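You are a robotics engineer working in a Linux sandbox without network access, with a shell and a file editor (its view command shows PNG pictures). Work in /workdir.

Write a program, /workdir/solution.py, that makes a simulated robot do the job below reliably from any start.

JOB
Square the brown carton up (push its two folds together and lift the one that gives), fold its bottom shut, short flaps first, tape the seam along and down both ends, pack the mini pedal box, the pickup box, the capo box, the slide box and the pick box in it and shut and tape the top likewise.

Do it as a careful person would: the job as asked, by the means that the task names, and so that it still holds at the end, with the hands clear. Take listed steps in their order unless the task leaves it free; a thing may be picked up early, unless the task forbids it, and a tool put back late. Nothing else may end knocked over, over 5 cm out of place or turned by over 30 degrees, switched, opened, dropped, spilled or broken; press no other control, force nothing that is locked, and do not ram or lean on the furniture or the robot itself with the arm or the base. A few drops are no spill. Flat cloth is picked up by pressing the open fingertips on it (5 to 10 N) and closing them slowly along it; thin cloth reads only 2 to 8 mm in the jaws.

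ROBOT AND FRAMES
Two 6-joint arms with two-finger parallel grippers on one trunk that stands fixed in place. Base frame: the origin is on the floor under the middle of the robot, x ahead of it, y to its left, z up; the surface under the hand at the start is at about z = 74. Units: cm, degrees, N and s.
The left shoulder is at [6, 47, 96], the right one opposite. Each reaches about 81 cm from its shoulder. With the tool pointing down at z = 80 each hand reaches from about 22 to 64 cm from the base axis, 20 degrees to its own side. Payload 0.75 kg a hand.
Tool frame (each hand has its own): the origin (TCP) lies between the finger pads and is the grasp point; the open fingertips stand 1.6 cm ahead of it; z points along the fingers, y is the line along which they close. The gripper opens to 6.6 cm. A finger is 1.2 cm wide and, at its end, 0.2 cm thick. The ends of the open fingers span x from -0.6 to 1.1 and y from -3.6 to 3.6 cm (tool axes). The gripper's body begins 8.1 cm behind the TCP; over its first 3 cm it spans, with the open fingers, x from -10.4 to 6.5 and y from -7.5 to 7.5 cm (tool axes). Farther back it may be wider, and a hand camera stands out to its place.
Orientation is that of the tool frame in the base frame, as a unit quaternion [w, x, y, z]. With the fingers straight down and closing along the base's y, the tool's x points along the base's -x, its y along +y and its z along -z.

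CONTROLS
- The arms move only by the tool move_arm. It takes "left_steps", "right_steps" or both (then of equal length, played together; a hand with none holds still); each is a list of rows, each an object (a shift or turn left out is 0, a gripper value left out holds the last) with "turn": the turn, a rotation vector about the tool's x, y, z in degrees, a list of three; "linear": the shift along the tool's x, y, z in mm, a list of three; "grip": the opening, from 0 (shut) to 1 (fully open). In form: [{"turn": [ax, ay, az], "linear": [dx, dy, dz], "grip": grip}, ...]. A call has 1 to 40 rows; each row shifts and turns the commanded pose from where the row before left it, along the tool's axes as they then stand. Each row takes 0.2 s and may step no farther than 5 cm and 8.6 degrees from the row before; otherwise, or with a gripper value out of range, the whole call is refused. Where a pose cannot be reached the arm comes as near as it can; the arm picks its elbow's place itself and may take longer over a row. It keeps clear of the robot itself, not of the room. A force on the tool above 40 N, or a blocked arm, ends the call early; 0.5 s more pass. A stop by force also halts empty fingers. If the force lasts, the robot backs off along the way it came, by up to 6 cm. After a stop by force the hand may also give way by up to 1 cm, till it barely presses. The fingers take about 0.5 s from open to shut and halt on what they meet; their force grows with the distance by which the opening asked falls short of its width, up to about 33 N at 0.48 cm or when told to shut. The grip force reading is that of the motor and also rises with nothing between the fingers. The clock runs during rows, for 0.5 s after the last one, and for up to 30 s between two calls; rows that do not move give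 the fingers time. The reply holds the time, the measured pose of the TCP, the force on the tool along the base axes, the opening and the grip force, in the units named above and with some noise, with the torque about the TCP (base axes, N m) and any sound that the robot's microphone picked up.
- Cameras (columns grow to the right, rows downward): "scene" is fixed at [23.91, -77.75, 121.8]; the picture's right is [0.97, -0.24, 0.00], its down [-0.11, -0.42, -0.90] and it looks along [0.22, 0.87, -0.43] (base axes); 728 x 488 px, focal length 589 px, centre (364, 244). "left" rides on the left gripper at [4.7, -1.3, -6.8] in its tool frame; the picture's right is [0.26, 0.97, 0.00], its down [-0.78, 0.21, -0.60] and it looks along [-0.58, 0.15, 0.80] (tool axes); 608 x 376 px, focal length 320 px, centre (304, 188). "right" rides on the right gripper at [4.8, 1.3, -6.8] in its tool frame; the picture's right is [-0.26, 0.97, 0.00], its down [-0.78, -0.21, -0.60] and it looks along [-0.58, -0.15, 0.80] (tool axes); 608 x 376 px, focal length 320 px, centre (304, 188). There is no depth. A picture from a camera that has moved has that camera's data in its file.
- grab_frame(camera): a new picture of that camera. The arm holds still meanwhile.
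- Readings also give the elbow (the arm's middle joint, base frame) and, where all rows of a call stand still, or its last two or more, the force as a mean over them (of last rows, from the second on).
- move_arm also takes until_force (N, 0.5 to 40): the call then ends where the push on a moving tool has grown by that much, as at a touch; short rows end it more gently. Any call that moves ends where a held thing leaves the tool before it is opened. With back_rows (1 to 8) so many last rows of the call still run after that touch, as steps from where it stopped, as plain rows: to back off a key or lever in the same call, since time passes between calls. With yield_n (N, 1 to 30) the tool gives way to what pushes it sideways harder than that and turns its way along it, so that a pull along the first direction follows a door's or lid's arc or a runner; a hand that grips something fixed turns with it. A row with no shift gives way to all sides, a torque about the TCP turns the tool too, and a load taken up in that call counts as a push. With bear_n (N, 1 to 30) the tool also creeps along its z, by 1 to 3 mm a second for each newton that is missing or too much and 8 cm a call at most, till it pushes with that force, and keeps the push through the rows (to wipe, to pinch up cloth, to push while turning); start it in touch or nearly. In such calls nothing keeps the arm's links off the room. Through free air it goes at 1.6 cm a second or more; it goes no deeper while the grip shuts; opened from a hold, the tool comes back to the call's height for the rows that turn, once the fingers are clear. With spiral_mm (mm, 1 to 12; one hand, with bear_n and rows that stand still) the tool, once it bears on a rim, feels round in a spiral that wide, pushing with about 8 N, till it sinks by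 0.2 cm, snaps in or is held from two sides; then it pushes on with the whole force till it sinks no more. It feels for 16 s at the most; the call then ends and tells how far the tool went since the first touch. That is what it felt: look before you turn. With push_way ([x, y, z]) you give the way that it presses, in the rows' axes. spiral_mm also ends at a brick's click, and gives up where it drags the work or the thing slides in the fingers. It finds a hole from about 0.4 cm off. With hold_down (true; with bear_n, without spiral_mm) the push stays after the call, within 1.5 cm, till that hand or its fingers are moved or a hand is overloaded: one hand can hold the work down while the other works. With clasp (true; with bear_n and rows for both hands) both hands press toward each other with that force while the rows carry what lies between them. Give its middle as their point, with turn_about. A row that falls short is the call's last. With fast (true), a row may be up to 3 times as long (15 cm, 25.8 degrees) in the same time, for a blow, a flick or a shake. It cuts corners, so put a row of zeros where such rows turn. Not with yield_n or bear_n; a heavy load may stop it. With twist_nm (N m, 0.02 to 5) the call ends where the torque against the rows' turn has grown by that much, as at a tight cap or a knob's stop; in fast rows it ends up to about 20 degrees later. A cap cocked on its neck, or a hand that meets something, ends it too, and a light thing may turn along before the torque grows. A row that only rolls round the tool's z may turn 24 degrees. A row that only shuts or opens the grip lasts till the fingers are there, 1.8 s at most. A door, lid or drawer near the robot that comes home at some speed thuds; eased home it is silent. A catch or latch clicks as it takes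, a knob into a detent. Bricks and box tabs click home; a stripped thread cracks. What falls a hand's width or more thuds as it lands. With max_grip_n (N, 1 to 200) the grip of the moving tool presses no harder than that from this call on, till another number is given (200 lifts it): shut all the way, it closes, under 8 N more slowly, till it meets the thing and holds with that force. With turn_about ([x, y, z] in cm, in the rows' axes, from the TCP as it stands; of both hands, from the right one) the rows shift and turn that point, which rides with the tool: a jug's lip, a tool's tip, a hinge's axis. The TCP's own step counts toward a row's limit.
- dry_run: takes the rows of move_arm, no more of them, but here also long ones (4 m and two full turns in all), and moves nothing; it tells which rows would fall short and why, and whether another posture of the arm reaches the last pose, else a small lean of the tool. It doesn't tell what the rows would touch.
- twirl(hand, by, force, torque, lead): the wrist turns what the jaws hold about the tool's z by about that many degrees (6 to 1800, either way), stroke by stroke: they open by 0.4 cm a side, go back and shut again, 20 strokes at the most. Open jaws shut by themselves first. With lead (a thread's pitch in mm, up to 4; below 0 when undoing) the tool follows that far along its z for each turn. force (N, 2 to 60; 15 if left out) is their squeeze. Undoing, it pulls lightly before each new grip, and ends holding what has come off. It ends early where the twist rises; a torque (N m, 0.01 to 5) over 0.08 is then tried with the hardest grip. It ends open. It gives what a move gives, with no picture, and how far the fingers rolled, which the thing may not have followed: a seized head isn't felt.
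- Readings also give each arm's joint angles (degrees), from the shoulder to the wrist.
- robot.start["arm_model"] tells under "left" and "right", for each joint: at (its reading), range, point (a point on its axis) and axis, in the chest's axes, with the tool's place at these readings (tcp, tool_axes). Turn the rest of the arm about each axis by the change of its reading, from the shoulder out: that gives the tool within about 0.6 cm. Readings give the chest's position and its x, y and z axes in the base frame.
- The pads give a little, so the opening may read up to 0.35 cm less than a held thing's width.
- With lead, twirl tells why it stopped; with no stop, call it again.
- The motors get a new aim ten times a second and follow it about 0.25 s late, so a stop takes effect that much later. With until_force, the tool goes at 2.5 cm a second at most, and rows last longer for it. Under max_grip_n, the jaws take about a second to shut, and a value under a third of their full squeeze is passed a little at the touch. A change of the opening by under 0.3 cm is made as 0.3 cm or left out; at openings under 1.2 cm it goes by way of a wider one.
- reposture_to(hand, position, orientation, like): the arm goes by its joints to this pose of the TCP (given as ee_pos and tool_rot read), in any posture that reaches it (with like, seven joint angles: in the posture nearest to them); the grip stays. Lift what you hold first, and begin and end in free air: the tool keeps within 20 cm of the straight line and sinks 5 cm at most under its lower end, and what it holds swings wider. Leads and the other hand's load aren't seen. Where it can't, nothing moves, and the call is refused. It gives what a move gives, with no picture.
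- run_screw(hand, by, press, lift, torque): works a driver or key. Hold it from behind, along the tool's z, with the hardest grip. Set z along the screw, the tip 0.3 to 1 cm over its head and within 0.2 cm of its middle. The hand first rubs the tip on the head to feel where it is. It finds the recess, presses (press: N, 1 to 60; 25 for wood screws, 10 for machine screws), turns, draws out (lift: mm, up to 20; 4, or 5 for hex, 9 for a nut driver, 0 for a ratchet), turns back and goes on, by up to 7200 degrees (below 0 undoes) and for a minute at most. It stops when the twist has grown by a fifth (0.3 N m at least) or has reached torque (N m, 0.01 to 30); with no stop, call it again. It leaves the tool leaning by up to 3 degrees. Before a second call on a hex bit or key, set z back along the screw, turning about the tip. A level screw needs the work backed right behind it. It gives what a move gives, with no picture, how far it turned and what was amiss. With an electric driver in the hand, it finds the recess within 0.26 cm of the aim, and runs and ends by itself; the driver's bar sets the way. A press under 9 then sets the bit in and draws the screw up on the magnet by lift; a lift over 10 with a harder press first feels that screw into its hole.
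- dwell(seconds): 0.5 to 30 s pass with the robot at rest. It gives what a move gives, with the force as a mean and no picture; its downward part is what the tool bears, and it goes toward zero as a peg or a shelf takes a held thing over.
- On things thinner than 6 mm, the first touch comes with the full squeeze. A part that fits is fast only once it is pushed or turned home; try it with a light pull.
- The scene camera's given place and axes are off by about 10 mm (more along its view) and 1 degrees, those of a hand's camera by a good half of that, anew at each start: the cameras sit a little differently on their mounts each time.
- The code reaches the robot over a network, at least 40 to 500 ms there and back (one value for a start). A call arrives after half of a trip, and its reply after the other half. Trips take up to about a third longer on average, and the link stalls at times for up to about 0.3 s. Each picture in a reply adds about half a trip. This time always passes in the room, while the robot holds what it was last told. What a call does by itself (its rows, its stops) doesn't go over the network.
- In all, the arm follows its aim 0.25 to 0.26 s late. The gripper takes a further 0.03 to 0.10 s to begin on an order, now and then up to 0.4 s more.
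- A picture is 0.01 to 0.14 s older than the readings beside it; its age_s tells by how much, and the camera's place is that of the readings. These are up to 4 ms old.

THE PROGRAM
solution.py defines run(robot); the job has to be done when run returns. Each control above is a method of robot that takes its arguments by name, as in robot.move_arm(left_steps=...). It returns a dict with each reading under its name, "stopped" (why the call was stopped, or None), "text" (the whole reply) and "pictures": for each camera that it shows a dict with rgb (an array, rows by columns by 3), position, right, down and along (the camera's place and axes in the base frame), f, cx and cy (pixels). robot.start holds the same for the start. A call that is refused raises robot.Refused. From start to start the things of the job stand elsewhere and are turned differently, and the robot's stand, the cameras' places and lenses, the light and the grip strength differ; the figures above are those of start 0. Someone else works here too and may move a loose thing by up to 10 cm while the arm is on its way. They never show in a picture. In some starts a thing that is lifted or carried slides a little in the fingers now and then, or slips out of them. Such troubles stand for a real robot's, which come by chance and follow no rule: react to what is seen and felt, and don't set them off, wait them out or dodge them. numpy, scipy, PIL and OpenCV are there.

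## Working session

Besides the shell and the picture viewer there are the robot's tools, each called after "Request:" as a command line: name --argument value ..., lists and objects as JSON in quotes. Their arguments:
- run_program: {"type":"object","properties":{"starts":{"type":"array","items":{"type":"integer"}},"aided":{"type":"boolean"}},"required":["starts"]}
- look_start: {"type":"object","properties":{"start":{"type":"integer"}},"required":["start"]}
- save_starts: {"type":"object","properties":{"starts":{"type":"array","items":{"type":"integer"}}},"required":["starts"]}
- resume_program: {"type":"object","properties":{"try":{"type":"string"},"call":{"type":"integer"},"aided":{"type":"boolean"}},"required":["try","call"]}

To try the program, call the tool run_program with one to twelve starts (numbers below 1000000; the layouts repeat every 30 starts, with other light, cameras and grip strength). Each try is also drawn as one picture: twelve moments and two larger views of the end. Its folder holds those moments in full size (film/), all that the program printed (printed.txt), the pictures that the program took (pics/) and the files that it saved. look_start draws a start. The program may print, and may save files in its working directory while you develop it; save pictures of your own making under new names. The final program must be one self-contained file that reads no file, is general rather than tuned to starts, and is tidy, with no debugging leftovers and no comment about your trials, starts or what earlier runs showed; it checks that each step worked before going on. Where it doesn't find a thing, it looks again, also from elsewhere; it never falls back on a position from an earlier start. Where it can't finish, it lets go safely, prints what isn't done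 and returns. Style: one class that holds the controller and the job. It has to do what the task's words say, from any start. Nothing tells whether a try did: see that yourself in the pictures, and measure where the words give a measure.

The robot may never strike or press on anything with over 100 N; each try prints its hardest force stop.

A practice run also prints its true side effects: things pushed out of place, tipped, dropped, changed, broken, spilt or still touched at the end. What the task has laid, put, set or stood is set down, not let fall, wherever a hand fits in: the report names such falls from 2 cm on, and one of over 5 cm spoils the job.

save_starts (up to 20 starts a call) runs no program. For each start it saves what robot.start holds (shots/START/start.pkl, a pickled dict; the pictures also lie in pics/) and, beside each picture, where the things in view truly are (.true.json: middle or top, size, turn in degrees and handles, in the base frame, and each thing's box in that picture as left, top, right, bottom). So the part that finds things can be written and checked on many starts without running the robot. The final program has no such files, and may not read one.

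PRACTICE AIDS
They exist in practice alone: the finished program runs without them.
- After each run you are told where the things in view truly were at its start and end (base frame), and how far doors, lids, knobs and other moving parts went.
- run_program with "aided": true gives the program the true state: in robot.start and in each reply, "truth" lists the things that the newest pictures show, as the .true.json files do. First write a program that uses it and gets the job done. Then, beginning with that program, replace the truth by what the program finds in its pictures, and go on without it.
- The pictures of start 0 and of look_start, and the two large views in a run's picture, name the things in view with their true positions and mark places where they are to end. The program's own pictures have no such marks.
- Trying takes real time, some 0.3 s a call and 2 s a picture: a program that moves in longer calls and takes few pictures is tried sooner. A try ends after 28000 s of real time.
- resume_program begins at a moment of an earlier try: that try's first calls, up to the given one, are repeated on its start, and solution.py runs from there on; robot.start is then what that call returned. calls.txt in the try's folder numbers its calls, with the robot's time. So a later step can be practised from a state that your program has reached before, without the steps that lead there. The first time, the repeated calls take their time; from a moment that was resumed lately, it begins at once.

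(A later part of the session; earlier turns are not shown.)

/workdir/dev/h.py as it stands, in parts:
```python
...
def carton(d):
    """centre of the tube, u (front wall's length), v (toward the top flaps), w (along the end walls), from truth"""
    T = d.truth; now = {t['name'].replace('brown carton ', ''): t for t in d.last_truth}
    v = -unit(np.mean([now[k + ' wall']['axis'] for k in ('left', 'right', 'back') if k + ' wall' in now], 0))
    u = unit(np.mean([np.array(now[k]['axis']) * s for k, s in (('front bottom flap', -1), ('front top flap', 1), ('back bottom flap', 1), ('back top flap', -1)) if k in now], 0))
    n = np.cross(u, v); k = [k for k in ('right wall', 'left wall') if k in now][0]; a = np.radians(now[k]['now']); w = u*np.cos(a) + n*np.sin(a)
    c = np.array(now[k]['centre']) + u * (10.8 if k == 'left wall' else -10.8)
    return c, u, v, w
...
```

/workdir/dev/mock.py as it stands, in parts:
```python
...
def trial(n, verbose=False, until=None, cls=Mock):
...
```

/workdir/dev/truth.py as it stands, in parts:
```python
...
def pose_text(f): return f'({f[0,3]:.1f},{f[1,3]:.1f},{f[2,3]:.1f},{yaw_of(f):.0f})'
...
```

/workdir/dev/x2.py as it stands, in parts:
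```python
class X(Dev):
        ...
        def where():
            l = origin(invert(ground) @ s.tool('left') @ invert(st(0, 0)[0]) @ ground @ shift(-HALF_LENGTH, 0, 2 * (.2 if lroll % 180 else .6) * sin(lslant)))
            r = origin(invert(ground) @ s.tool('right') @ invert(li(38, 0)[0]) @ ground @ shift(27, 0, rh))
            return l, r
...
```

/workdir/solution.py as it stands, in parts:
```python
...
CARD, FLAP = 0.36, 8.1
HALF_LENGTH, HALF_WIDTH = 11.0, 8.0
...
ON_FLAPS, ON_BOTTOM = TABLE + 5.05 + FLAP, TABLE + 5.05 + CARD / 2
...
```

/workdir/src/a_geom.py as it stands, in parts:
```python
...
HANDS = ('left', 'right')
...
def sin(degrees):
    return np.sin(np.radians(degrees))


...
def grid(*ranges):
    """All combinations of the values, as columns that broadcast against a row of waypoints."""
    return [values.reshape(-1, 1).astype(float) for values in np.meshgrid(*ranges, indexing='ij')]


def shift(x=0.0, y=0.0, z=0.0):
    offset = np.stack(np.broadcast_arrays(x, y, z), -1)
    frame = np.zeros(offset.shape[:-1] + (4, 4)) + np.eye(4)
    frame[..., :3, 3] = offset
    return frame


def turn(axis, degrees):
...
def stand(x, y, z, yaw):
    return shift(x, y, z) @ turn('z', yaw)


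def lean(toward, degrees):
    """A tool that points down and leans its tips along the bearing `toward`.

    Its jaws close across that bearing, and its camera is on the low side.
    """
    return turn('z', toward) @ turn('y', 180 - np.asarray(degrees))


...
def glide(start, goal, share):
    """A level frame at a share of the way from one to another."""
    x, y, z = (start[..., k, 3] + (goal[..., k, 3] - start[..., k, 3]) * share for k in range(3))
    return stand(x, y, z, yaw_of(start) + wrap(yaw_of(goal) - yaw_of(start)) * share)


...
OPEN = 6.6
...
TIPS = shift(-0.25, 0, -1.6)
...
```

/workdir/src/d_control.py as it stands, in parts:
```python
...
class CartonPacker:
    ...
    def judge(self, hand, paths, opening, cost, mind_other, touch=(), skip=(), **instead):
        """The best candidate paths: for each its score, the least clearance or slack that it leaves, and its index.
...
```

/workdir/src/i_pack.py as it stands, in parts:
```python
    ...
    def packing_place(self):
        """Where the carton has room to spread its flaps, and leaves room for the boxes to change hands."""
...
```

```bash
cd /workdir; cat > tmp/flip.py <<'EOF'
import sys; sys.argv=sys.argv[:1]
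exec(open('/workdir/dev/mock.py').read().split("if __name__")[0])
j=trial(0,False,'down'); start=j.carton.frame; goal=j.packing_place(); print(pose_text(start),pose_text(goal))
def way(roll,x,y,z,yaw,share):
    rolled=roll*np.interp(share,(.25,.75),(0,1)); out=np.interp(share,(.06,.25,.75,.94),(0,1,1,0))
    ends=glide(start,goal,np.round(share))
    level=glide(ends,stand(x,y,z,yaw),out)
    return shift(0,0,np.interp(share,(0,.06,.25,.75,.94,1),(0,3,0,0,4,0)))@level@turn('x',rolled)
def clasp(end, way, first, middle, last, roll, share, gap=0, up=0):
    frame = way(share)
    tilt = frame[..., 2, 2] * np.where(share < 0.5, first, last) + frame[..., 2, 1] * middle
    tips = turn('z', end) @ shift(HALF_LENGTH + CARD + 0.6 * np.abs(sin(tilt)) + gap, 0, -1.5)
    return shift(0, 0, up) @ frame @ tips @ lean(180, 90 - tilt) @ turn('z', roll) @ TIPS
ch=grid((20,35,50,60),(-40,-20,0,20,40),(20,35,50,60),(0,180)); sh=np.linspace(0,1,25); R=[]
for m in itertools.product((180,-180),(34,40),(-8,-18),(93,103),(-10,-25,-40,-75,-90,-105)):
    r=[]
    for h,end in zip(HANDS,(180,0)):
        b=j.judge(h,clasp(end,partial(way,*m),*ch,sh),OPEN,0,False,skip=('carton',))[0]; r+=[round(b[1],1),[int(c[b[2],0]) for c in ch]]
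    R.append((min(r[0],r[2]),m,r))
for x in sorted(R,key=lambda x:-x[0])[:14]: print(x[1],*x[2])
for i in (0,2):
    for yaw in (-10,-25,-40,-75,-90,-105): 
        x=max([x for x in R if x[1][4]==yaw],key=lambda x:x[2][i]); print(i,x[1],*x[2][i:i+2])
EOF
OMP_NUM_THREADS=1 python3 tmp/flip.py | tail -28
```

```text
0 ok 295s cpu4 room:2.0 room:2.0 place:2.0 place:2.0 place:2.0 (36.4,-21.0,74.6,-94) square:2.0 square:2.0 stand:1.7 (40.0,-14.0,87.1,-40) short:0.9 long:0.7 gun:2.0 inhand:2.0 tape:1.5 tape:0.5 down:2.0
(40.0,-14.0,87.1,-40) (41.0,-20.5,79.2,-47)
(180, 34, -8, 93, -40) 0.3 [60, 20, 50, 0] 0.3 [60, 40, 20, 180]
(-180, 34, -8, 93, -40) 0.2 [50, 0, 60, 180] 0.6 [35, 40, 60, 0]
(180, 34, -8, 103, -40) 1.8 [60, 40, 60, 0] 0.0 [60, 40, 20, 180]
(-180, 34, -8, 103, -40) 2.4 [50, 40, 50, 180] -0.3 [35, 40, 60, 0]
(-180, 34, -18, 93, -40) 0.5 [50, 0, 60, 180] -0.4 [35, 40, 60, 0]
(180, 34, -18, 93, -40) 0.5 [60, 0, 50, 0] -0.7 [60, 40, 20, 180]
(-180, 34, -18, 103, -40) 2.3 [60, 20, 35, 180] -1.2 [20, 40, 60, 0]
(180, 34, -18, 103, -40) 1.8 [35, 20, 60, 0] -1.5 [60, 40, 20, 180]
(-180, 40, -18, 93, -40) 0.7 [50, 20, 50, 180] -1.8 [20, 40, 60, 0]
(180, 40, -18, 93, -40) 0.9 [50, 20, 50, 0] -2.3 [60, 40, 20, 180]
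(-180, 40, -8, 93, -40) 0.7 [50, 20, 60, 180] -2.4 [35, 40, 60, 0]
(180, 40, -8, 93, -40) 1.0 [60, 20, 50, 0] -2.5 [60, 40, 20, 180]
(180, 40, -18, 103, -40) 1.0 [35, 20, 50, 0] -2.5 [60, 40, 20, 180]
(-180, 40, -18, 103, -40) 1.7 [50, 20, 35, 180] -2.6 [20, 40, 60, 0]
0 (-180, 34, -8, 103, -10) 2.3 [60, -20, 35, 180]
0 (-180, 34, -8, 103, -25) 2.6 [60, 0, 50, 180]
0 (-180, 34, -8, 103, -40) 2.4 [50, 40, 50, 180]
0 (180, 34, -18, 103, -75) -18.8 [20, -20, 60, 180]
0 (180, 34, -18, 103, -90) -17.4 [20, 0, 50, 180]
0 (-180, 40, -8, 103, -105) -16.9 [50, 20, 20, 0]
2 (180, 34, -18, 93, -10) -5.5 [60, 40, 20, 180]
2 (-180, 34, -8, 93, -25) -2.9 [20, 40, 60, 0]
2 (-180, 34, -8, 93, -40) 0.6 [35, 40, 60, 0]
2 (180, 34, -8, 93, -75) 3.4 [60, 20, 60, 180]
2 (180, 34, -8, 93, -90) 3.4 [60, -20, 60, 180]
2 (180, 34, -8, 93, -105) 3.4 [50, -40, 60, 180]
```

```bash
cd /workdir; python3 - <<'EOF'
s=open('/workdir/tmp/flip.py').read()
s=s.replace("def way(roll,x,y,z,yaw,share):","def way(roll,x,y,z,yaw,yaw2,share):\n    goal=stand(x+2,y-2,ON_BOTTOM,yaw2)").replace("(34,40),(-8,-18),(93,103),(-10,-25,-40,-75,-90,-105))","(35,),(-8,-18),(93,103),(-50,-75,-90,-105),(-60,-80,-100))")
s=s[:s.index("for i in (0,2):")]
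open('/workdir/tmp/flip.py','w').write(s)
EOF
OMP_NUM_THREADS=1 python3 tmp/flip.py | tail -14
```

```text
(-180, 35, -8, 93, -90, -80) 4.0 [60, 0, 35, 0] 4.7 [60, -20, 60, 0]
(-180, 35, -8, 103, -90, -80) 4.0 [60, -20, 35, 0] 3.7 [60, -20, 60, 0]
(-180, 35, -8, 103, -105, -100) 3.6 [50, 0, 60, 0] 4.1 [60, -40, 50, 0]
(-180, 35, -8, 93, -90, -100) 3.5 [60, -20, 50, 0] 4.4 [60, -20, 60, 0]
(-180, 35, -8, 93, -105, -100) 4.2 [60, 0, 50, 0] 3.5 [60, -40, 50, 0]
(-180, 35, -8, 103, -90, -100) 3.3 [50, -40, 60, 0] 4.1 [60, 0, 50, 0]
(-180, 35, -18, 93, -90, -100) 3.3 [50, -20, 35, 0] 4.4 [60, 0, 60, 0]
(-180, 35, -18, 93, -105, -100) 3.0 [50, 20, 35, 0] 3.7 [60, -40, 50, 0]
(-180, 35, -18, 93, -90, -80) 2.8 [50, -20, 35, 0] 3.6 [60, 0, 60, 0]
(-180, 35, -18, 93, -105, -80) 2.8 [50, 20, 35, 0] 3.4 [60, -40, 60, 0]
(-180, 35, -8, 93, -75, -80) 2.7 [60, -40, 35, 0] 4.3 [60, 0, 60, 0]
(-180, 35, -8, 93, -105, -80) 4.0 [60, 20, 35, 0] 2.6 [60, -40, 60, 0]
(-180, 35, -8, 103, -105, -80) 4.0 [60, 20, 35, 0] 2.6 [60, -40, 60, 0]
(-180, 35, -18, 103, -90, -80) 2.1 [50, 0, 35, 0] 3.6 [60, 20, 60, 0]
```

```bash
cd /workdir && wc -l src/*.py dev/*.py && ls runs | tail -20
```

```text
   290 src/a_geom.py
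    88 src/b_things.py
   203 src/c_vision.py
   298 src/d_control.py
    51 src/e_look.py
   155 src/f_square.py
   186 src/g_carton.py
   133 src/h_tape.py
    90 src/i_pack.py
    14 src/y_steps.py
    77 dev/ba.py
   115 dev/base.py
     2 dev/cal0.py
   137 dev/dev2.py
    21 dev/e1.py
    19 dev/e10.py
    16 dev/e11.py
    21 dev/e12.py
    24 dev/e13.py
    15 dev/e14.py
     4 dev/e15.py
    20 dev/e16.py
    19 dev/e17.py
    15 dev/e18.py
    23 dev/e19.py
    11 dev/e2.py
    15 dev/e20.py
    18 dev/e21.py
    16 dev/e22.py
    18 dev/e23.py
     7 dev/e24.py
    10 dev/e25.py
     7 dev/e26.py
    11 dev/e27.py
    43 dev/e28.py
    30 dev/e29.py
    19 dev/e3.py
    12 dev/e4.py
    10 dev/e5.py
    11 dev/e6.py
    11 dev/e7.py
    17 dev/e8.py
    20 dev/e9.py
   108 dev/h.py
    92 dev/harness.py
    20 dev/kin.py
    27 dev/layouts.py
    61 dev/mock.py
   142 dev/old_control.py
   163 dev/old_geom.py
    15 dev/s1.py
    16 dev/s2.py
    43 dev/truth.py
     3 dev/x1.py
    47 dev/x2.py
    51 dev/x3.py
    10 dev/x4.py
  3120 total
049_start18
049_start26
049_start3
050_start0
050_start12
050_start18
050_start26
050_start3
051_start0
051_start12
051_start18
051_start3
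052_start0
052_start12
052_start3
053_start0
054_start0
055_start0
056_start0
057_start0
```

```bash
cd /workdir && cat src/a_geom.py src/b_things.py src/d_control.py
```

```text
"""Squares a flat carton, tapes its bottom, packs five boxes in it and tapes it shut.

Units are cm, degrees, N and s. A frame is a 4 x 4 matrix, given in the base frame unless
said otherwise. Most functions take stacks of frames, so that many candidate motions can
be judged at once. A solid is a list of blocks, each a frame with its three half sizes.
"""
import itertools
import re
from functools import partial
from types import SimpleNamespace

import cv2
import numpy as np
from scipy.optimize import minimize
from scipy.spatial.transform import Rotation

HANDS = ('left', 'right')
OTHER = {'left': 'right', 'right': 'left'}
TABLE = 74.0


class Trouble(Exception):
    """A step could not be planned, or did not work."""


# ---------------------------------------------------------------- geometry

def vec(*values):
    return np.array(values, float)


def norm(v):
    return np.linalg.norm(v, axis=-1)


def unit(v):
    return v / norm(v)[..., None]


def sin(degrees):
    return np.sin(np.radians(degrees))


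def cos(degrees):
    return np.cos(np.radians(degrees))


def atan(y, x):
    return np.degrees(np.arctan2(y, x))


def wrap(degrees, period=360):
    return (degrees + period / 2) % period - period / 2


def grid(*ranges):
    """All combinations of the values, as columns that broadcast against a row of waypoints."""
    return [values.reshape(-1, 1).astype(float) for values in np.meshgrid(*ranges, indexing='ij')]


def shift(x=0.0, y=0.0, z=0.0):
    offset = np.stack(np.broadcast_arrays(x, y, z), -1)
    frame = np.zeros(offset.shape[:-1] + (4, 4)) + np.eye(4)
    frame[..., :3, 3] = offset
    return frame


def turn(axis, degrees):
    i, j = {'x': (1, 2), 'y': (2, 0), 'z': (0, 1)}[axis]
    frame = np.zeros(np.shape(degrees) + (4, 4)) + np.eye(4)
    frame[..., i, i] = frame[..., j, j] = cos(degrees)
    frame[..., j, i] = sin(degrees)
    frame[..., i, j] = -frame[..., j, i]
    return frame


def stand(x, y, z, yaw):
    return shift(x, y, z) @ turn('z', yaw)


def lean(toward, degrees):
    """A tool that points down and leans its tips along the bearing `toward`.

    Its jaws close across that bearing, and its camera is on the low side.
    """
    return turn('z', toward) @ turn('y', 180 - np.asarray(degrees))


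def origin(frame):
    return frame[..., :3, 3]


def yaw_of(frame):
    return atan(frame[..., 1, 0], frame[..., 0, 0])


def invert(frame):
    back = np.zeros_like(frame)
    back[..., :3, :3] = np.swapaxes(frame[..., :3, :3], -1, -2)
    back[..., :3, 3:] = -back[..., :3, :3] @ frame[..., :3, 3:]
    back[..., 3, 3] = 1
    return back


def apply(frame, points):
    return points @ np.swapaxes(frame[..., :3, :3], -1, -2) + frame[..., None, :3, 3]


def step_frame(step):
    """The frame of a shift and a rotation vector, six numbers in all."""
    frame = shift(*step[:3])
    frame[:3, :3] = Rotation.from_rotvec(step[3:], degrees=True).as_matrix()
    return frame


def step_between(a, b):
    """The shift and the rotation vector from a to b, in the axes of a."""
    change = invert(a) @ b
    return np.r_[origin(change), Rotation.from_matrix(change[:3, :3]).as_rotvec(degrees=True)]


def part_way(path, share):
    """The frame at a share of the way along a path."""
    leg = min(int(share * (len(path) - 1)), len(path) - 2)
    return path[leg] @ step_frame(step_between(path[leg], path[leg + 1]) * (share * (len(path) - 1) - leg))


def glide(start, goal, share):
    """A level frame at a share of the way from one to another."""
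    x, y, z = (start[..., k, 3] + (goal[..., k, 3] - start[..., k, 3]) * share for k in range(3))
    return stand(x, y, z, yaw_of(start) + wrap(yaw_of(goal) - yaw_of(start)) * share)


def ramp(*values, count=5):
    """Evenly spaced values from each of the given ones to the next."""
    return np.interp(np.arange((len(values) - 1) * count + 1) / count, np.arange(len(values)), values)


def join(*paths):
    """Paths, or stacks of candidate paths, one after the other."""
    paths = [path if path.ndim > 2 else path[None] for path in paths]
    stack = np.broadcast_shapes(*[path.shape[:-3] for path in paths])
    return np.concatenate([np.broadcast_to(path, stack + path.shape[-3:]) for path in paths], -3)


def block(frame, *size):
    return frame, vec(*size) / 2


def moved(frame, solid):
    return [(frame @ part, half) for part, half in solid]


def distance(points, solid):
    """How far the points are from a solid; below zero inside it."""
    nearest = np.full(points.shape[:-1], 99.0)
    for frame, half in solid:
        out = np.abs(apply(invert(frame), points)) - half
        x, y, z = out[..., 0], out[..., 1], out[..., 2]
        gap = np.sqrt(np.maximum(x, 0) ** 2 + np.maximum(y, 0) ** 2 + np.maximum(z, 0) ** 2)
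        nearest = np.minimum(nearest, gap + np.minimum(np.maximum(np.maximum(x, y), z), 0))
    return nearest


def outline(solid, spacing=2.5):
    """Points along the edges of a solid."""
    points = []
    for frame, half in solid:
        shares = np.array(list(itertools.product(*[np.linspace(-1, 1, int(2 * h / spacing) + 2) for h in half])))
        points.append(apply(frame, shares[(np.abs(shares) == 1).sum(1) >= 2] * half))
    return np.vstack(points)


# ---------------------------------------------------------------- the arms

SHOULDER = {'left': vec(6, 47, 96), 'right': vec(6, -47, 96)}
JOINT_SIGN = {'left': vec(-1, 1, 1, -1, 1, -1), 'right': np.ones(6)}
UPPER_ARM, FOREARM, HAND = vec(5.95, 0, 30), 30.0, 19.97
# The wrist is kept bent one way, so that no move runs through its singular posture.
JOINT_LOW = vec(-174, -103, 3, -174, 6, -174.5)
JOINT_HIGH = vec(174, 69, 177, 174, 122, 174.5)
# In N m for each degree.
STIFFNESS = vec(2.65, 2.65, 3.5, 1.25, 1.4, 1.0)
OPEN = 6.6
# The tool's frame, seen from the middle of the fingertips.
TIPS = shift(-0.25, 0, -1.6)
TIP_CORNERS = np.array([(x, y, 0) for x in (-0.6, 0.6) for y in (-0.2, 0.2)])
PLATFORM = [block(shift(-1.5, 0, 64.8), 40, 200, 40)]

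# Balls (x, y, z, radius) that fill a finger, from its face outward, and the rest of the left hand.
FINGER_BALLS = np.array(
    [(x, y, z, r) for xs, y, z, r in [((-0.2, 0.7), 0.15, 1.35, 0.25), ((-0.4, 0.75), 0.38, 0.5, 0.4),
                                      ((-0.65, 0.85), 0.67, -0.6, 0.65), ((-0.95, 0.95), 1.0, -2, 0.95),
                                      ((-1.7, 0, 1.3), 1.35, -4.2, 1.3), ((-1, 1), 1.4, -6.4, 1.35)] for x in xs])
PALM_BALLS = np.array(
    [(x, y, -9.2, 1.25) for x in (-1.8, 1.4) for y in np.linspace(-6.4, 6.4, 8)]
    + [(x, y, z, r) for x, z, r in [(-1.2, -11.7, 2.2), (-5.3, -12.4, 1.2), (-8, -12.2, 1.6), (-10.2, -11.3, 1.6)]
       for y in (-1, 1)]
    + [(4.9, -1.9, -8.6, 1.4), (4.9, -0.7, -8.6, 1.4)] + [(0, 0, z, 3.8) for z in (-15.5, -18, -20)])


def arm_frames(hand, q):
    """The frames of the elbow and of the tool at these joint angles."""
    q = np.moveaxis(q, -1, 0)
    elbow = stand(*SHOULDER[hand], q[0]) @ turn('y', q[1]) @ shift(*UPPER_ARM) @ turn('y', q[2])
    return elbow, elbow @ stand(0, 0, FOREARM, q[3]) @ turn('y', q[4]) @ stand(0, 0, HAND, q[5])


def forward(hand, q):
    return arm_frames(hand, q)[1]


def wrist_of(tool):
    return origin(tool) - tool[..., :3, 2] * HAND


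def inverse(hand, tool):
    """The joint angles for a frame of the tool; those of a stretched arm where it is out of reach."""
    x, y, z = np.moveaxis(wrist_of(tool) - SHOULDER[hand], -1, 0)
    out, upper, crank = np.hypot(x, y), norm(UPPER_ARM), atan(UPPER_ARM[0], UPPER_ARM[2])
    bend = np.degrees(np.arccos(np.clip((out ** 2 + z ** 2 - upper ** 2 - FOREARM ** 2) / (2 * upper * FOREARM), -1, 1)))
    base, lift = atan(y, x), atan(out, z) - atan(FOREARM * sin(bend), upper + FOREARM * cos(bend)) - crank
    m = turn('y', -lift - bend - crank) @ turn('z', -base) @ tool
    return np.stack([base, lift, bend + crank, atan(m[..., 1, 2], m[..., 0, 2]),
                     atan(np.hypot(m[..., 0, 2], m[..., 1, 2]), m[..., 2, 2]), atan(m[..., 2, 1], -m[..., 2, 0])], -1)


def lag(q, drive):
    """How far the soft joints stay behind their aims: through friction against the way they are driven, and by sagging."""
    forearm = sin(q[1] + q[2])
    load = sin(q[1] + 11) + 0.67 * forearm
    return drive * vec(0.14, 0.53 + 0.43 * abs(load), 0.43, 0.15, 0.25, 0.15) - vec(0, 1.13 * load, 0.42 * forearm, 0, 0, 0)


def pressing(hand, tools, points, forces):
    """The frames to aim at so that the soft arm, held at `tools`, pushes with `forces` at the frames `points`."""
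    q = inverse(hand, tools)
    nudged = forward(hand, q[..., None, :] + np.eye(6)) @ (invert(tools) @ points)[..., None, :, :]
    torques = ((origin(nudged) - origin(points)[..., None, :]) * forces[..., None, :]).sum(-1) * np.degrees(0.01)
    return forward(hand, q + torques / STIFFNESS)


def slack(hand, paths):
    """How far paths stay from the limits of the arm, in cm; five degrees count as one."""
    q = inverse(hand, paths)
    limits = np.minimum(q - JOINT_LOW, JOINT_HIGH - q).min(-1) / 5
    reach = 60.4 - norm(wrist_of(paths) - SHOULDER[hand])
    jumps = np.abs(np.diff(q, axis=-2)).max((-1, -2), initial=0) > 150
    # The housing on the back of the hand can meet the forearm.
    toward_arm = -0.76 * sin(q[..., 4]) * cos(q[..., 5]) - 0.65 * cos(q[..., 4])
    housing = 13.4 * np.sqrt(1 - np.clip(toward_arm, 0, 1) ** 2) - 6
    return np.minimum(np.minimum(limits, reach), housing).min(-1) - 20 * jumps


def hand_balls(hand, opening):
    """The balls of a hand in the tool's frame. Those of the fingertips come first."""
    finger = FINGER_BALLS + vec(0, opening / 2, 0, 0)
    fingers = np.stack([finger, finger * vec(1, -1, 1, 1)], 1).reshape(-1, 4)
    return np.vstack([fingers, PALM_BALLS * vec(1, 1 if hand == 'left' else -1, 1, 1)])


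def arm_balls(hand, q, balls):
    """The centres and radii of the balls of a hand, and of more balls along its arm."""
    elbow, tool = arm_frames(hand, q)
    elbow, shares = origin(elbow)[..., None, :], np.linspace(0, 1, 7)[:-1, None]
    links = [elbow + (end - elbow) * shares for end in (wrist_of(tool)[..., None, :], SHOULDER[hand])]
    return np.concatenate([apply(tool, balls[:, :3])] + links, -2), np.r_[balls[:, 3], [3.8] * 6, [4.5] * 6]


def read_tool(hand, reading):
    w, x, y, z = reading[hand + '_tool_rot']
    frame = shift(*reading[hand + '_ee_pos'])
    frame[:3, :3] = Rotation.from_quat([x, y, z, w]).as_matrix()
    return frame


def read_joints(hand, reading):
    return vec(*reading[hand + '_joint angles'])[[0, 1, 3, 4, 5, 6]] * JOINT_SIGN[hand]


def read_camera(picture):
    u, _, vt = np.linalg.svd(np.column_stack([picture['right'], picture['down'], picture['along']]))
    frame = shift(*picture['position'])
    frame[:3, :3] = u @ vt
    return frame


# Where each arm waits, clear of the work.
REST = {hand: inverse(hand, shift(34, 38 * side, 108) @ lean(0, 0)) for hand, side in zip(HANDS, (1, -1))}


# ---------------------------------------------------------------- the things

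# Each box's size, its colour, and its spot in the carton: along, across and above the floor.
BOXES = {
    'mini pedal box': SimpleNamespace(size=vec(10.2, 5.2, 4.4), colour=(24, 10, 0.66), spot=(-0.4, 0, 0)),
    'pickup box': SimpleNamespace(size=vec(9.2, 4.6, 3.2), colour=(175, 22, 0.3), spot=(6.2, 0, 0)),
    'capo box': SimpleNamespace(size=vec(8, 3.8, 2.4), colour=(277, 25, 0.24), spot=(0, 0, 4.4)),
    'slide box': SimpleNamespace(size=vec(7, 3.2, 3.2), colour=(3, 10, 0.52), spot=(-6.8, 0, 0)),
    'pick box': SimpleNamespace(size=vec(5.8, 3.6, 2), colour=(50, 9, 0.58), spot=(0, 0, 6.8))}
TRAY_FLOOR = TABLE + 0.4
TRAY = [block(shift(0, 0, 0.2), 32, 19, 0.4)] + [
    part for side in (1, -1) for part in (block(shift(15.7 * side, 0, 0.6), 0.6, 19, 1.2),
                                          block(shift(0, 9.2 * side, 0.6), 32, 0.6, 1.2))]
# The leaflet, from the middle of its foot: the sheet that leans back, and the space under it.
LEAFLET = [block(turn('y', -53) @ shift(16.5, 0, -4), 34, 43, 8), block(shift(14, 0, 5), 12, 43, 10)]

# The tape gun lies on its side: x runs from the handle to the roller, and the roll is on the side of y.
GUN_MIDDLE = TABLE + 2.9
GUN_HANDLE = [block(shift(-9, -1.6, 0), 12.8, 2.2, 3.2)]
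GUN_HEAD = [block(stand(3.4, 0.9, 0, yaw), 10.6, 4.4, 5.8) for yaw in (0, 45, 90, 135)] + [
    block(shift(11.5, -3.8, 0), 7.2, 4.8, 5.8)]
ROLLER, ROLLER_RADIUS = shift(14, -5.05, 0), 1.2
# Lifted by its handle, the gun turns in the fingers till the handle meets the hand.
GUN_DROOP = 56

# The carton's frame lies in the middle of its tube, with x along the long walls and z toward the
# upper flaps. The walls count counterclockwise from the long one on the side of -y.
CARD, FLAP = 0.36, 8.1
HALF_LENGTH, HALF_WIDTH = 11.0, 8.0
HINGE_HEIGHT = (5.05, 4.7, 5.05, 4.7)
ON_FLAPS, ON_BOTTOM = TABLE + 5.05 + FLAP, TABLE + 5.05 + CARD / 2
# The roller's way over the carton, in outline: along the seam, above it, and the gun's pitch.
SEAM = vec(17, 10, 5, -4, -12, -12, -15, -18), vec(-5, 0, 1, 1, 1, -5.5, -4.5, 5), vec(102, 102, 92, 65, 35, 30, 65, 65)


def gun_grip(slant, skew=0):
    """The tool's frame on the gun's handle."""
    return shift(-5, -1.6, 0.3) @ lean(skew, slant) @ turn('z', 180)


def seam_tools(carton_frame, gun_in_hand, along, above, pitch):
    """The tool's frames that bring the roller to places along the seam, reckoned from the shut flaps' face."""
    roller = carton_frame @ shift(along, 0, HINGE_HEIGHT[0] + CARD / 2 + above) @ turn('y', pitch) @ turn('x', 90)
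    return roller @ invert(ROLLER) @ invert(gun_in_hand)


def new_carton(frame, shear=90.0, upper=(0, 0, 0, 0), lower=(0, 0, 0, 0)):
    """A carton whose walls meet at the angle `shear`, with its flaps folded in by the given angles."""
    return SimpleNamespace(frame=frame, shear=shear, upper=list(upper), lower=list(lower))


def changed(thing, **changes):
    return SimpleNamespace(**{**vars(thing), **changes})


def lying_carton(ground, shear):
    """The carton on its front wall, whose middle is the origin of `ground`."""
    return new_carton(ground @ turn('x', 90) @ shift(HALF_WIDTH * cos(shear), CARD + HALF_WIDTH * sin(shear)), shear)


def ground_of(carton):
    return carton.frame @ invert(lying_carton(np.eye(4), carton.shear).frame)


def wall_frame(carton, k):
    """The middle of a wall, with y pointing inward."""
    across = shift(HALF_LENGTH) @ turn('z', carton.shear) if k % 2 else shift(
        -HALF_WIDTH * cos(carton.shear), -HALF_WIDTH * sin(carton.shear))
    return carton.frame @ turn('z', 180 * (k // 2)) @ across @ shift(0, -CARD / 2)


def flap_frame(carton, k, angle, lower=False):
    """The hinge of a flap, with z along the flap and y to its inner side."""
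    return wall_frame(carton, k) @ turn('y', 180 * lower) @ shift(0, 0, HINGE_HEIGHT[k]) @ turn('x', -np.asarray(angle))


def carton_solid(carton, without=()):
    """The walls and the flaps, but for the upper flaps that are named."""
    solid = []
< truncated lines 371-417 >
... coarse) + self.errors[hand][:6]

    def tool(self, hand):
        return forward(hand, self.joints(hand))

    def aimed(self, hand):
        return forward(hand, self.aim[hand])

    def width(self, hand):
        return self.reading[hand + '_grip_width']

    def command_for(self, hand, q, drive):
        """The frame to command so that the soft joints come to rest at q."""
        return forward(hand, q - self.errors[hand][:6] + lag(q, drive))

    def rows(self, hand, track):
        """Rows of move_arm along a track of joint angles, each with the state that it leads to."""
        command, q, drive = self.command[hand], self.aim[hand], self.drive[hand]
        for goal in track:
            drive, q = np.clip(drive + (goal - q) / 0.15, -1, 1), goal
            step = step_between(command, self.command_for(hand, q, drive))
            step[:3] *= min(1, 4.95 / (norm(step[:3]) + 1e-9))
            step[3:] *= min(1, 8.5 / (norm(step[3:]) + 1e-9))
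            command = command @ step_frame(step)
            yield {'linear': (step[:3] * 10).tolist(), 'turn': step[3:].tolist()}, (command, q, drive)

    def play(self, tracks, openings=None, rest=0, free=False, **feel):
        """Runs joint tracks of equal length, and then `rest` rows that stand still.

        After a move through free air the commanded frames are reckoned anew from the readings.
        """
        openings = dict(openings or {})
        count = max([len(track) for track in tracks.values()], default=0)
        tracks = {hand: list(tracks.get(hand, [self.aim[hand]] * count)) for hand in {*tracks, *openings}}
        for hand, track in tracks.items():
            track += [track[-1] if track else self.aim[hand]] * rest
        self.opening.update(openings)
        done, count = 0, count + rest
        while done < count:
            steps = {hand: list(self.rows(hand, track[done:done + 40])) for hand, track in tracks.items()}
            for hand, opening in openings.items():
                steps[hand][0][0]['grip'] = min(1.0, opening / OPEN)
            openings = {}
            self.reading = self.robot.move_arm(**{hand + '_steps': [row for row, _ in steps[hand]] for hand in steps}, **feel)
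            stop, played = self.reading['stopped'], min(40, count - done)
            row = re.search(r'row (\d+)', stop or '')
            played = max(1, min(played, int(row.group(1)))) if row else played
            for hand in steps:
                self.command[hand], self.aim[hand], self.drive[hand] = steps[hand][played - 1][1]
            done += played
            if stop:
                self.command = {hand: read_tool(hand, self.reading) for hand in HANDS}
                if 'left the tool' in stop and all(self.load[hand] is None or self.width(hand) > 0.15 for hand in HANDS):
                    count += 1
                    for track in tracks.values():
                        track.append(track[-1])
                    continue
            elif 'out of reach' in self.reading['text']:
                stop = 'a hand fell short of its aim'
                self.command.update({hand: read_tool(hand, self.reading) for hand in tracks})
            if stop:
                for hand in HANDS:
                    self.aim[hand], self.drive[hand] = self.joints(hand), np.zeros(6)
                raise Trouble(stop)
        if free:
            for hand in tracks:
                self.command[hand] = self.command_for(hand, self.joints(hand), self.drive[hand])

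    def follow(self, paths, step=1.2, swing=6.0, **options):
        """Takes the tools together through their waypoints, at most `step` cm and `swing` degrees a row."""
        paths = {hand: join(self.aimed(hand), path) for hand, path in paths.items()}
        stations, shares = np.linspace(0, 1, max(len(path) for path in paths.values())), []
        for start, end in zip(stations, stations[1:]):
            legs = [step_between(part_way(path, start), part_way(path, end)) for path in paths.values()]
            count = int(max(max(norm(leg[:3]) / step, norm(leg[3:]) / swing) for leg in legs) + 0.999) or 1
            shares += list(np.linspace(start, end, count + 1)[1:])
        frames = {hand: [part_way(path, share) for share in shares] for hand, path in paths.items()}
        for hand in paths:
            if slack(hand, np.array(frames[hand])) < -0.15:
                raise Trouble(f'the {hand} arm cannot follow its path')
        self.play({hand: inverse(hand, np.array(frames[hand])) for hand in paths}, **options)

    def grip(self, **openings):
        self.play({}, openings, rest=3)

    def wait(self, seconds):
        self.reading = self.robot.dwell(seconds=seconds)

    def picture(self, hand):
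        """A new picture of a hand's camera, with the frames of the tool and the camera."""
        picture = self.robot.grab_frame(camera=hand)['pictures'][hand]
        coarse, fine = read_joints(hand, self.reading), inverse(hand, read_camera(picture) @ invert(self.mount[hand]))
        shot = SimpleNamespace(hand=hand, rgb=picture['rgb'], focal=picture['f'], mount=self.mount[hand],
                               centre=vec(picture['cx'], picture['cy']) - 0.5, opening=self.width(hand),
                               joints=fine if np.abs(fine - coarse).max() < 1 else coarse)
        self.place_shot(shot)
        return shot

    def place_shot(self, shot):
        shot.tool = forward(shot.hand, shot.joints + self.errors[shot.hand][:6])
        shot.camera = camera_frame(shot, self.errors[shot.hand])

    # ------------------------------------------------------------ the planner

    def solids(self):
        """What stands about, by name."""
        solids = {'table': [block(shift(60, 0, TABLE - 10), 200, 300, 20)], 'platform': PLATFORM}
        for name, frame, solid in (('gun', self.gun, GUN_HEAD), ('handle', self.gun, GUN_HANDLE),
                                   ('tray', self.tray, TRAY), ('leaflet', self.leaflet, LEAFLET)):
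            if frame is not None:
                solids[name] = moved(frame, solid)
        if self.carton is not None:
            solids['carton'] = carton_solid(self.carton)
        solids.update({name: [block(frame, *BOXES[name].size)] for name, frame in self.boxes.items()})
        return solids

    def around(self, *skip):
        return [part for name, solid in self.solids().items() if name not in skip for part in solid]

    def balls(self, hand, opening=None):
        """The balls of a hand, with those of what it holds."""
        balls, load = hand_balls(hand, self.opening[hand] if opening is None else opening), self.load[hand]
        return balls if load is None else np.vstack([balls, np.c_[load, np.full(len(load), 0.3)]])

    @staticmethod
    def clearance(hand, q, balls, solids):
        """How far an arm keeps from the solids, and from those that only its fingertips may touch."""
        centres, radii = arm_balls(hand, q, balls)
        low, high = centres.reshape(-1, 3).min(0), centres.reshape(-1, 3).max(0)
        nearest = np.full(q.shape[:-1], 9.0)
        for solid, first in zip(solids, (0, TIP_BALLS)):
            near = [(frame, half) for frame, half in solid
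                    if norm(origin(frame) - np.clip(origin(frame), low, high)).min() < norm(half) + 8]
            nearest = np.minimum(nearest, (distance(centres[..., first:, :], near) - radii[first:]).min(-1))
        return nearest

    @staticmethod
    def apart(q, balls):
        """How far the two arms keep from each other, less the room that the robot insists on."""
        (a, radii_a), (b, radii_b) = (arm_balls(hand, q[hand], balls[hand]) for hand in HANDS)
        squares = (a * a).sum(-1)[..., None] + (b * b).sum(-1)[..., None, :] - 2 * a @ np.swapaxes(b, -1, -2)
        return (np.sqrt(np.maximum(squares, 0)) - radii_a[:, None] - radii_b).min((-1, -2)) - 2

    def judge(self, hand, paths, opening, cost, mind_other, touch=(), skip=(), **instead):
        """The best candidate paths: for each its score, the least clearance or slack that it leaves, and its index.

        The fingertips may touch the solids named in `touch`, those in `skip` do not count, and
        further arguments replace solids by name. Hopeless candidates are not looked at closely.
        """
        solids = {name: solid for name, solid in {**self.solids(), **instead}.items() if name not in skip}
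        groups = [[part for name in solids if (name in touch) == touched for part in solids[name]]
                  for touched in (False, True)]
        balls, other = self.balls(hand, opening), OTHER[hand]
        cost, rooms = np.ravel(cost) + np.zeros(len(paths)), slack(hand, paths)
        best = []
        for batch in np.array_split(np.argsort(cost - worth(rooms)), len(paths) * paths.shape[1] // 400 + 1):
            if not len(batch) or len(best) == SHORTLIST and worth(rooms[batch[0]]) - cost[batch[0]] < max(best[-1][0], -25):
                break
            q = inverse(hand, paths[batch])
            room = self.clearance(hand, q, balls, groups)
            if mind_other:
                room = np.minimum(room, self.apart({hand: q, other: self.aim[other]}, {hand: balls, other: self.balls(other)}))
            room = np.minimum(room.min(-1), rooms[batch])
            best = sorted(best + list(zip(worth(room) - cost[batch], room, batch)), reverse=True)[:SHORTLIST]
        return best

    def weigh(self, moves, mind_other=True, **options):
        """The best choice for the move of one hand, or for those of both together, and the room that it leaves."""
        paths = {hand: move.pose(*move.choices, *move.course) for hand, move in moves.items()}
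        ranked = [self.judge(hand, paths[hand], move.opening, move.cost, mind_other and len(moves) == 1, **options)
                  for hand, move in moves.items()]
        balls = {hand: self.balls(hand, move.opening) for hand, move in moves.items()}
        best = SimpleNamespace(score=-np.inf)
        for entries in itertools.product(*ranked):
            scores, rooms, indices = zip(*entries)
            if sum(scores) > best.score:
                q = {hand: inverse(hand, paths[hand][i]) for hand, i in zip(moves, indices)}
                gap = self.apart(q, balls).min() if len(moves) == 2 else AMPLE
                score = sum(scores) + worth(gap + 1) - AMPLE + min(worth(gap), 0)
                if score > best.score:
                    best = SimpleNamespace(score=score, room=min(*rooms, gap), poses={
                        hand: partial(move.pose, *[column[i] for column in move.choices])
                        for (hand, move), i in zip(moves.items(), indices)})
        return best

    def plan(self, purpose, *variants, **options):
        """For each hand, the function from points of its course to frames, in the best of the variants."""
        best = max((self.weigh(moves, **options) for moves in variants), key=lambda found: found.score)
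        if best.room < 0.1:
            raise Trouble(f'there is no room to {purpose}')
        return best.poses

    @staticmethod
    def joint_track(hand, stations, step=3.6, swing=7.5):
        """Joint angles from station to station, so close that each makes a row."""
        track = []
        for start, goal in zip(stations, stations[1:]):
            tools = forward(hand, start + (goal - start) * np.linspace(0, 1, 9)[:, None])
            change = invert(tools[:-1]) @ tools[1:]
            turned = np.degrees(np.arccos(np.clip(np.trace(change, axis1=1, axis2=2) / 2 - 1, -1, 1)))
            count = int(max(8 * norm(origin(change)).max() / step, 8 * turned.max() / swing,
                            np.abs(goal - start).max() / 9)) + 1
            track += list(start + (goal - start) * np.arange(1, count + 1)[:, None] / count)
        return np.array(track)

    def route(self, hand, goal, balls, other_q):
        """A clear track to a goal, by way of raised poses where need be, or None."""
        start, solids, other, legs = self.aim[hand], [self.around()], OTHER[hand], {}

        def room(q):
            return np.minimum(self.clearance(hand, q, balls, solids),
                              self.apart({hand: q, other: other_q}, {hand: balls, other: self.balls(other)}))

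        def stations(q):
            up, back, inward = grid((0, 7, 15, 26), (0, 8), (0, 12))
            home = unit((SHOULDER[hand] + vec(20, 0, 0) - origin(forward(hand, q))) * vec(1, 1, 0))
            tools = shift(inward * home[0], inward * home[1], up) @ forward(hand, q) @ shift(0, 0, -back)
            return [q] + list(inverse(hand, tools[1:][slack(hand, tools[1:]) > 0])[:, 0])

        def clear(a, b):
            key = (*a, *b)
            if key not in legs:
                track = self.joint_track(hand, [a, b], 2.0, 5.0)
                places = origin(forward(hand, track))
                need = np.minimum.reduce([np.full(len(track), 2.5)] + [
                    level + norm(places - place) / 6 for level, place in ends])
                legs[key] = (room(track) >= need).all()
            return legs[key]

        ends = [(room(q) - 0.4, origin(forward(hand, q))) for q in (start, goal)]
        ways = [[start, a, b, goal] for a in stations(start) for b in stations(goal)]
        ways += [[start, a, REST[hand], b, goal] for _, a, b, _ in ways]
        for way in sorted(ways, key=lambda way: norm(np.diff(way, axis=0) * vec(2, 2, 1.5, 1, 1, 0.7)).sum()):
            way = [start] + [b for a, b in zip(way, way[1:]) if b is not a]
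            if all(clear(a, b) for a, b in zip(way, way[1:])):
                return self.joint_track(hand, way)
        return None

    def travel(self, goals, openings=None, rest=0):
        """Takes the hands through free air to frames or to joint angles, together where they can."""
        goals = {hand: goal if goal.ndim == 1 else inverse(hand, goal) for hand, goal in goals.items()}
        balls = {hand: self.balls(hand, max(self.opening[hand], (openings or {}).get(hand, 0))) for hand in HANDS}
        for order in itertools.permutations(goals):
            where, tracks = dict(self.aim), {}
            for hand in order:
                tracks[hand] = self.route(hand, goals[hand], balls[hand], where[OTHER[hand]])
                if tracks[hand] is None:
                    break
                where[hand] = goals[hand]
            else:
                count = max(len(track) for track in tracks.values())
                even = {hand: track[np.minimum(np.arange(count), len(track) - 1)] for hand, track in tracks.items()}
                gaps = self.apart({**self.aim, **even}, balls)
                if len(tracks) == 1 or gaps.min() > min(3, gaps[-1] - 0.2):
                    return self.play(even, openings, rest, free=True)
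                for hand in order:
                    self.play({hand: tracks[hand]}, openings if hand == order[0] else None, rest, free=True)
                return None
        raise Trouble('there is no clear way for the ' + ' and '.join(goals) + ' hand')
```

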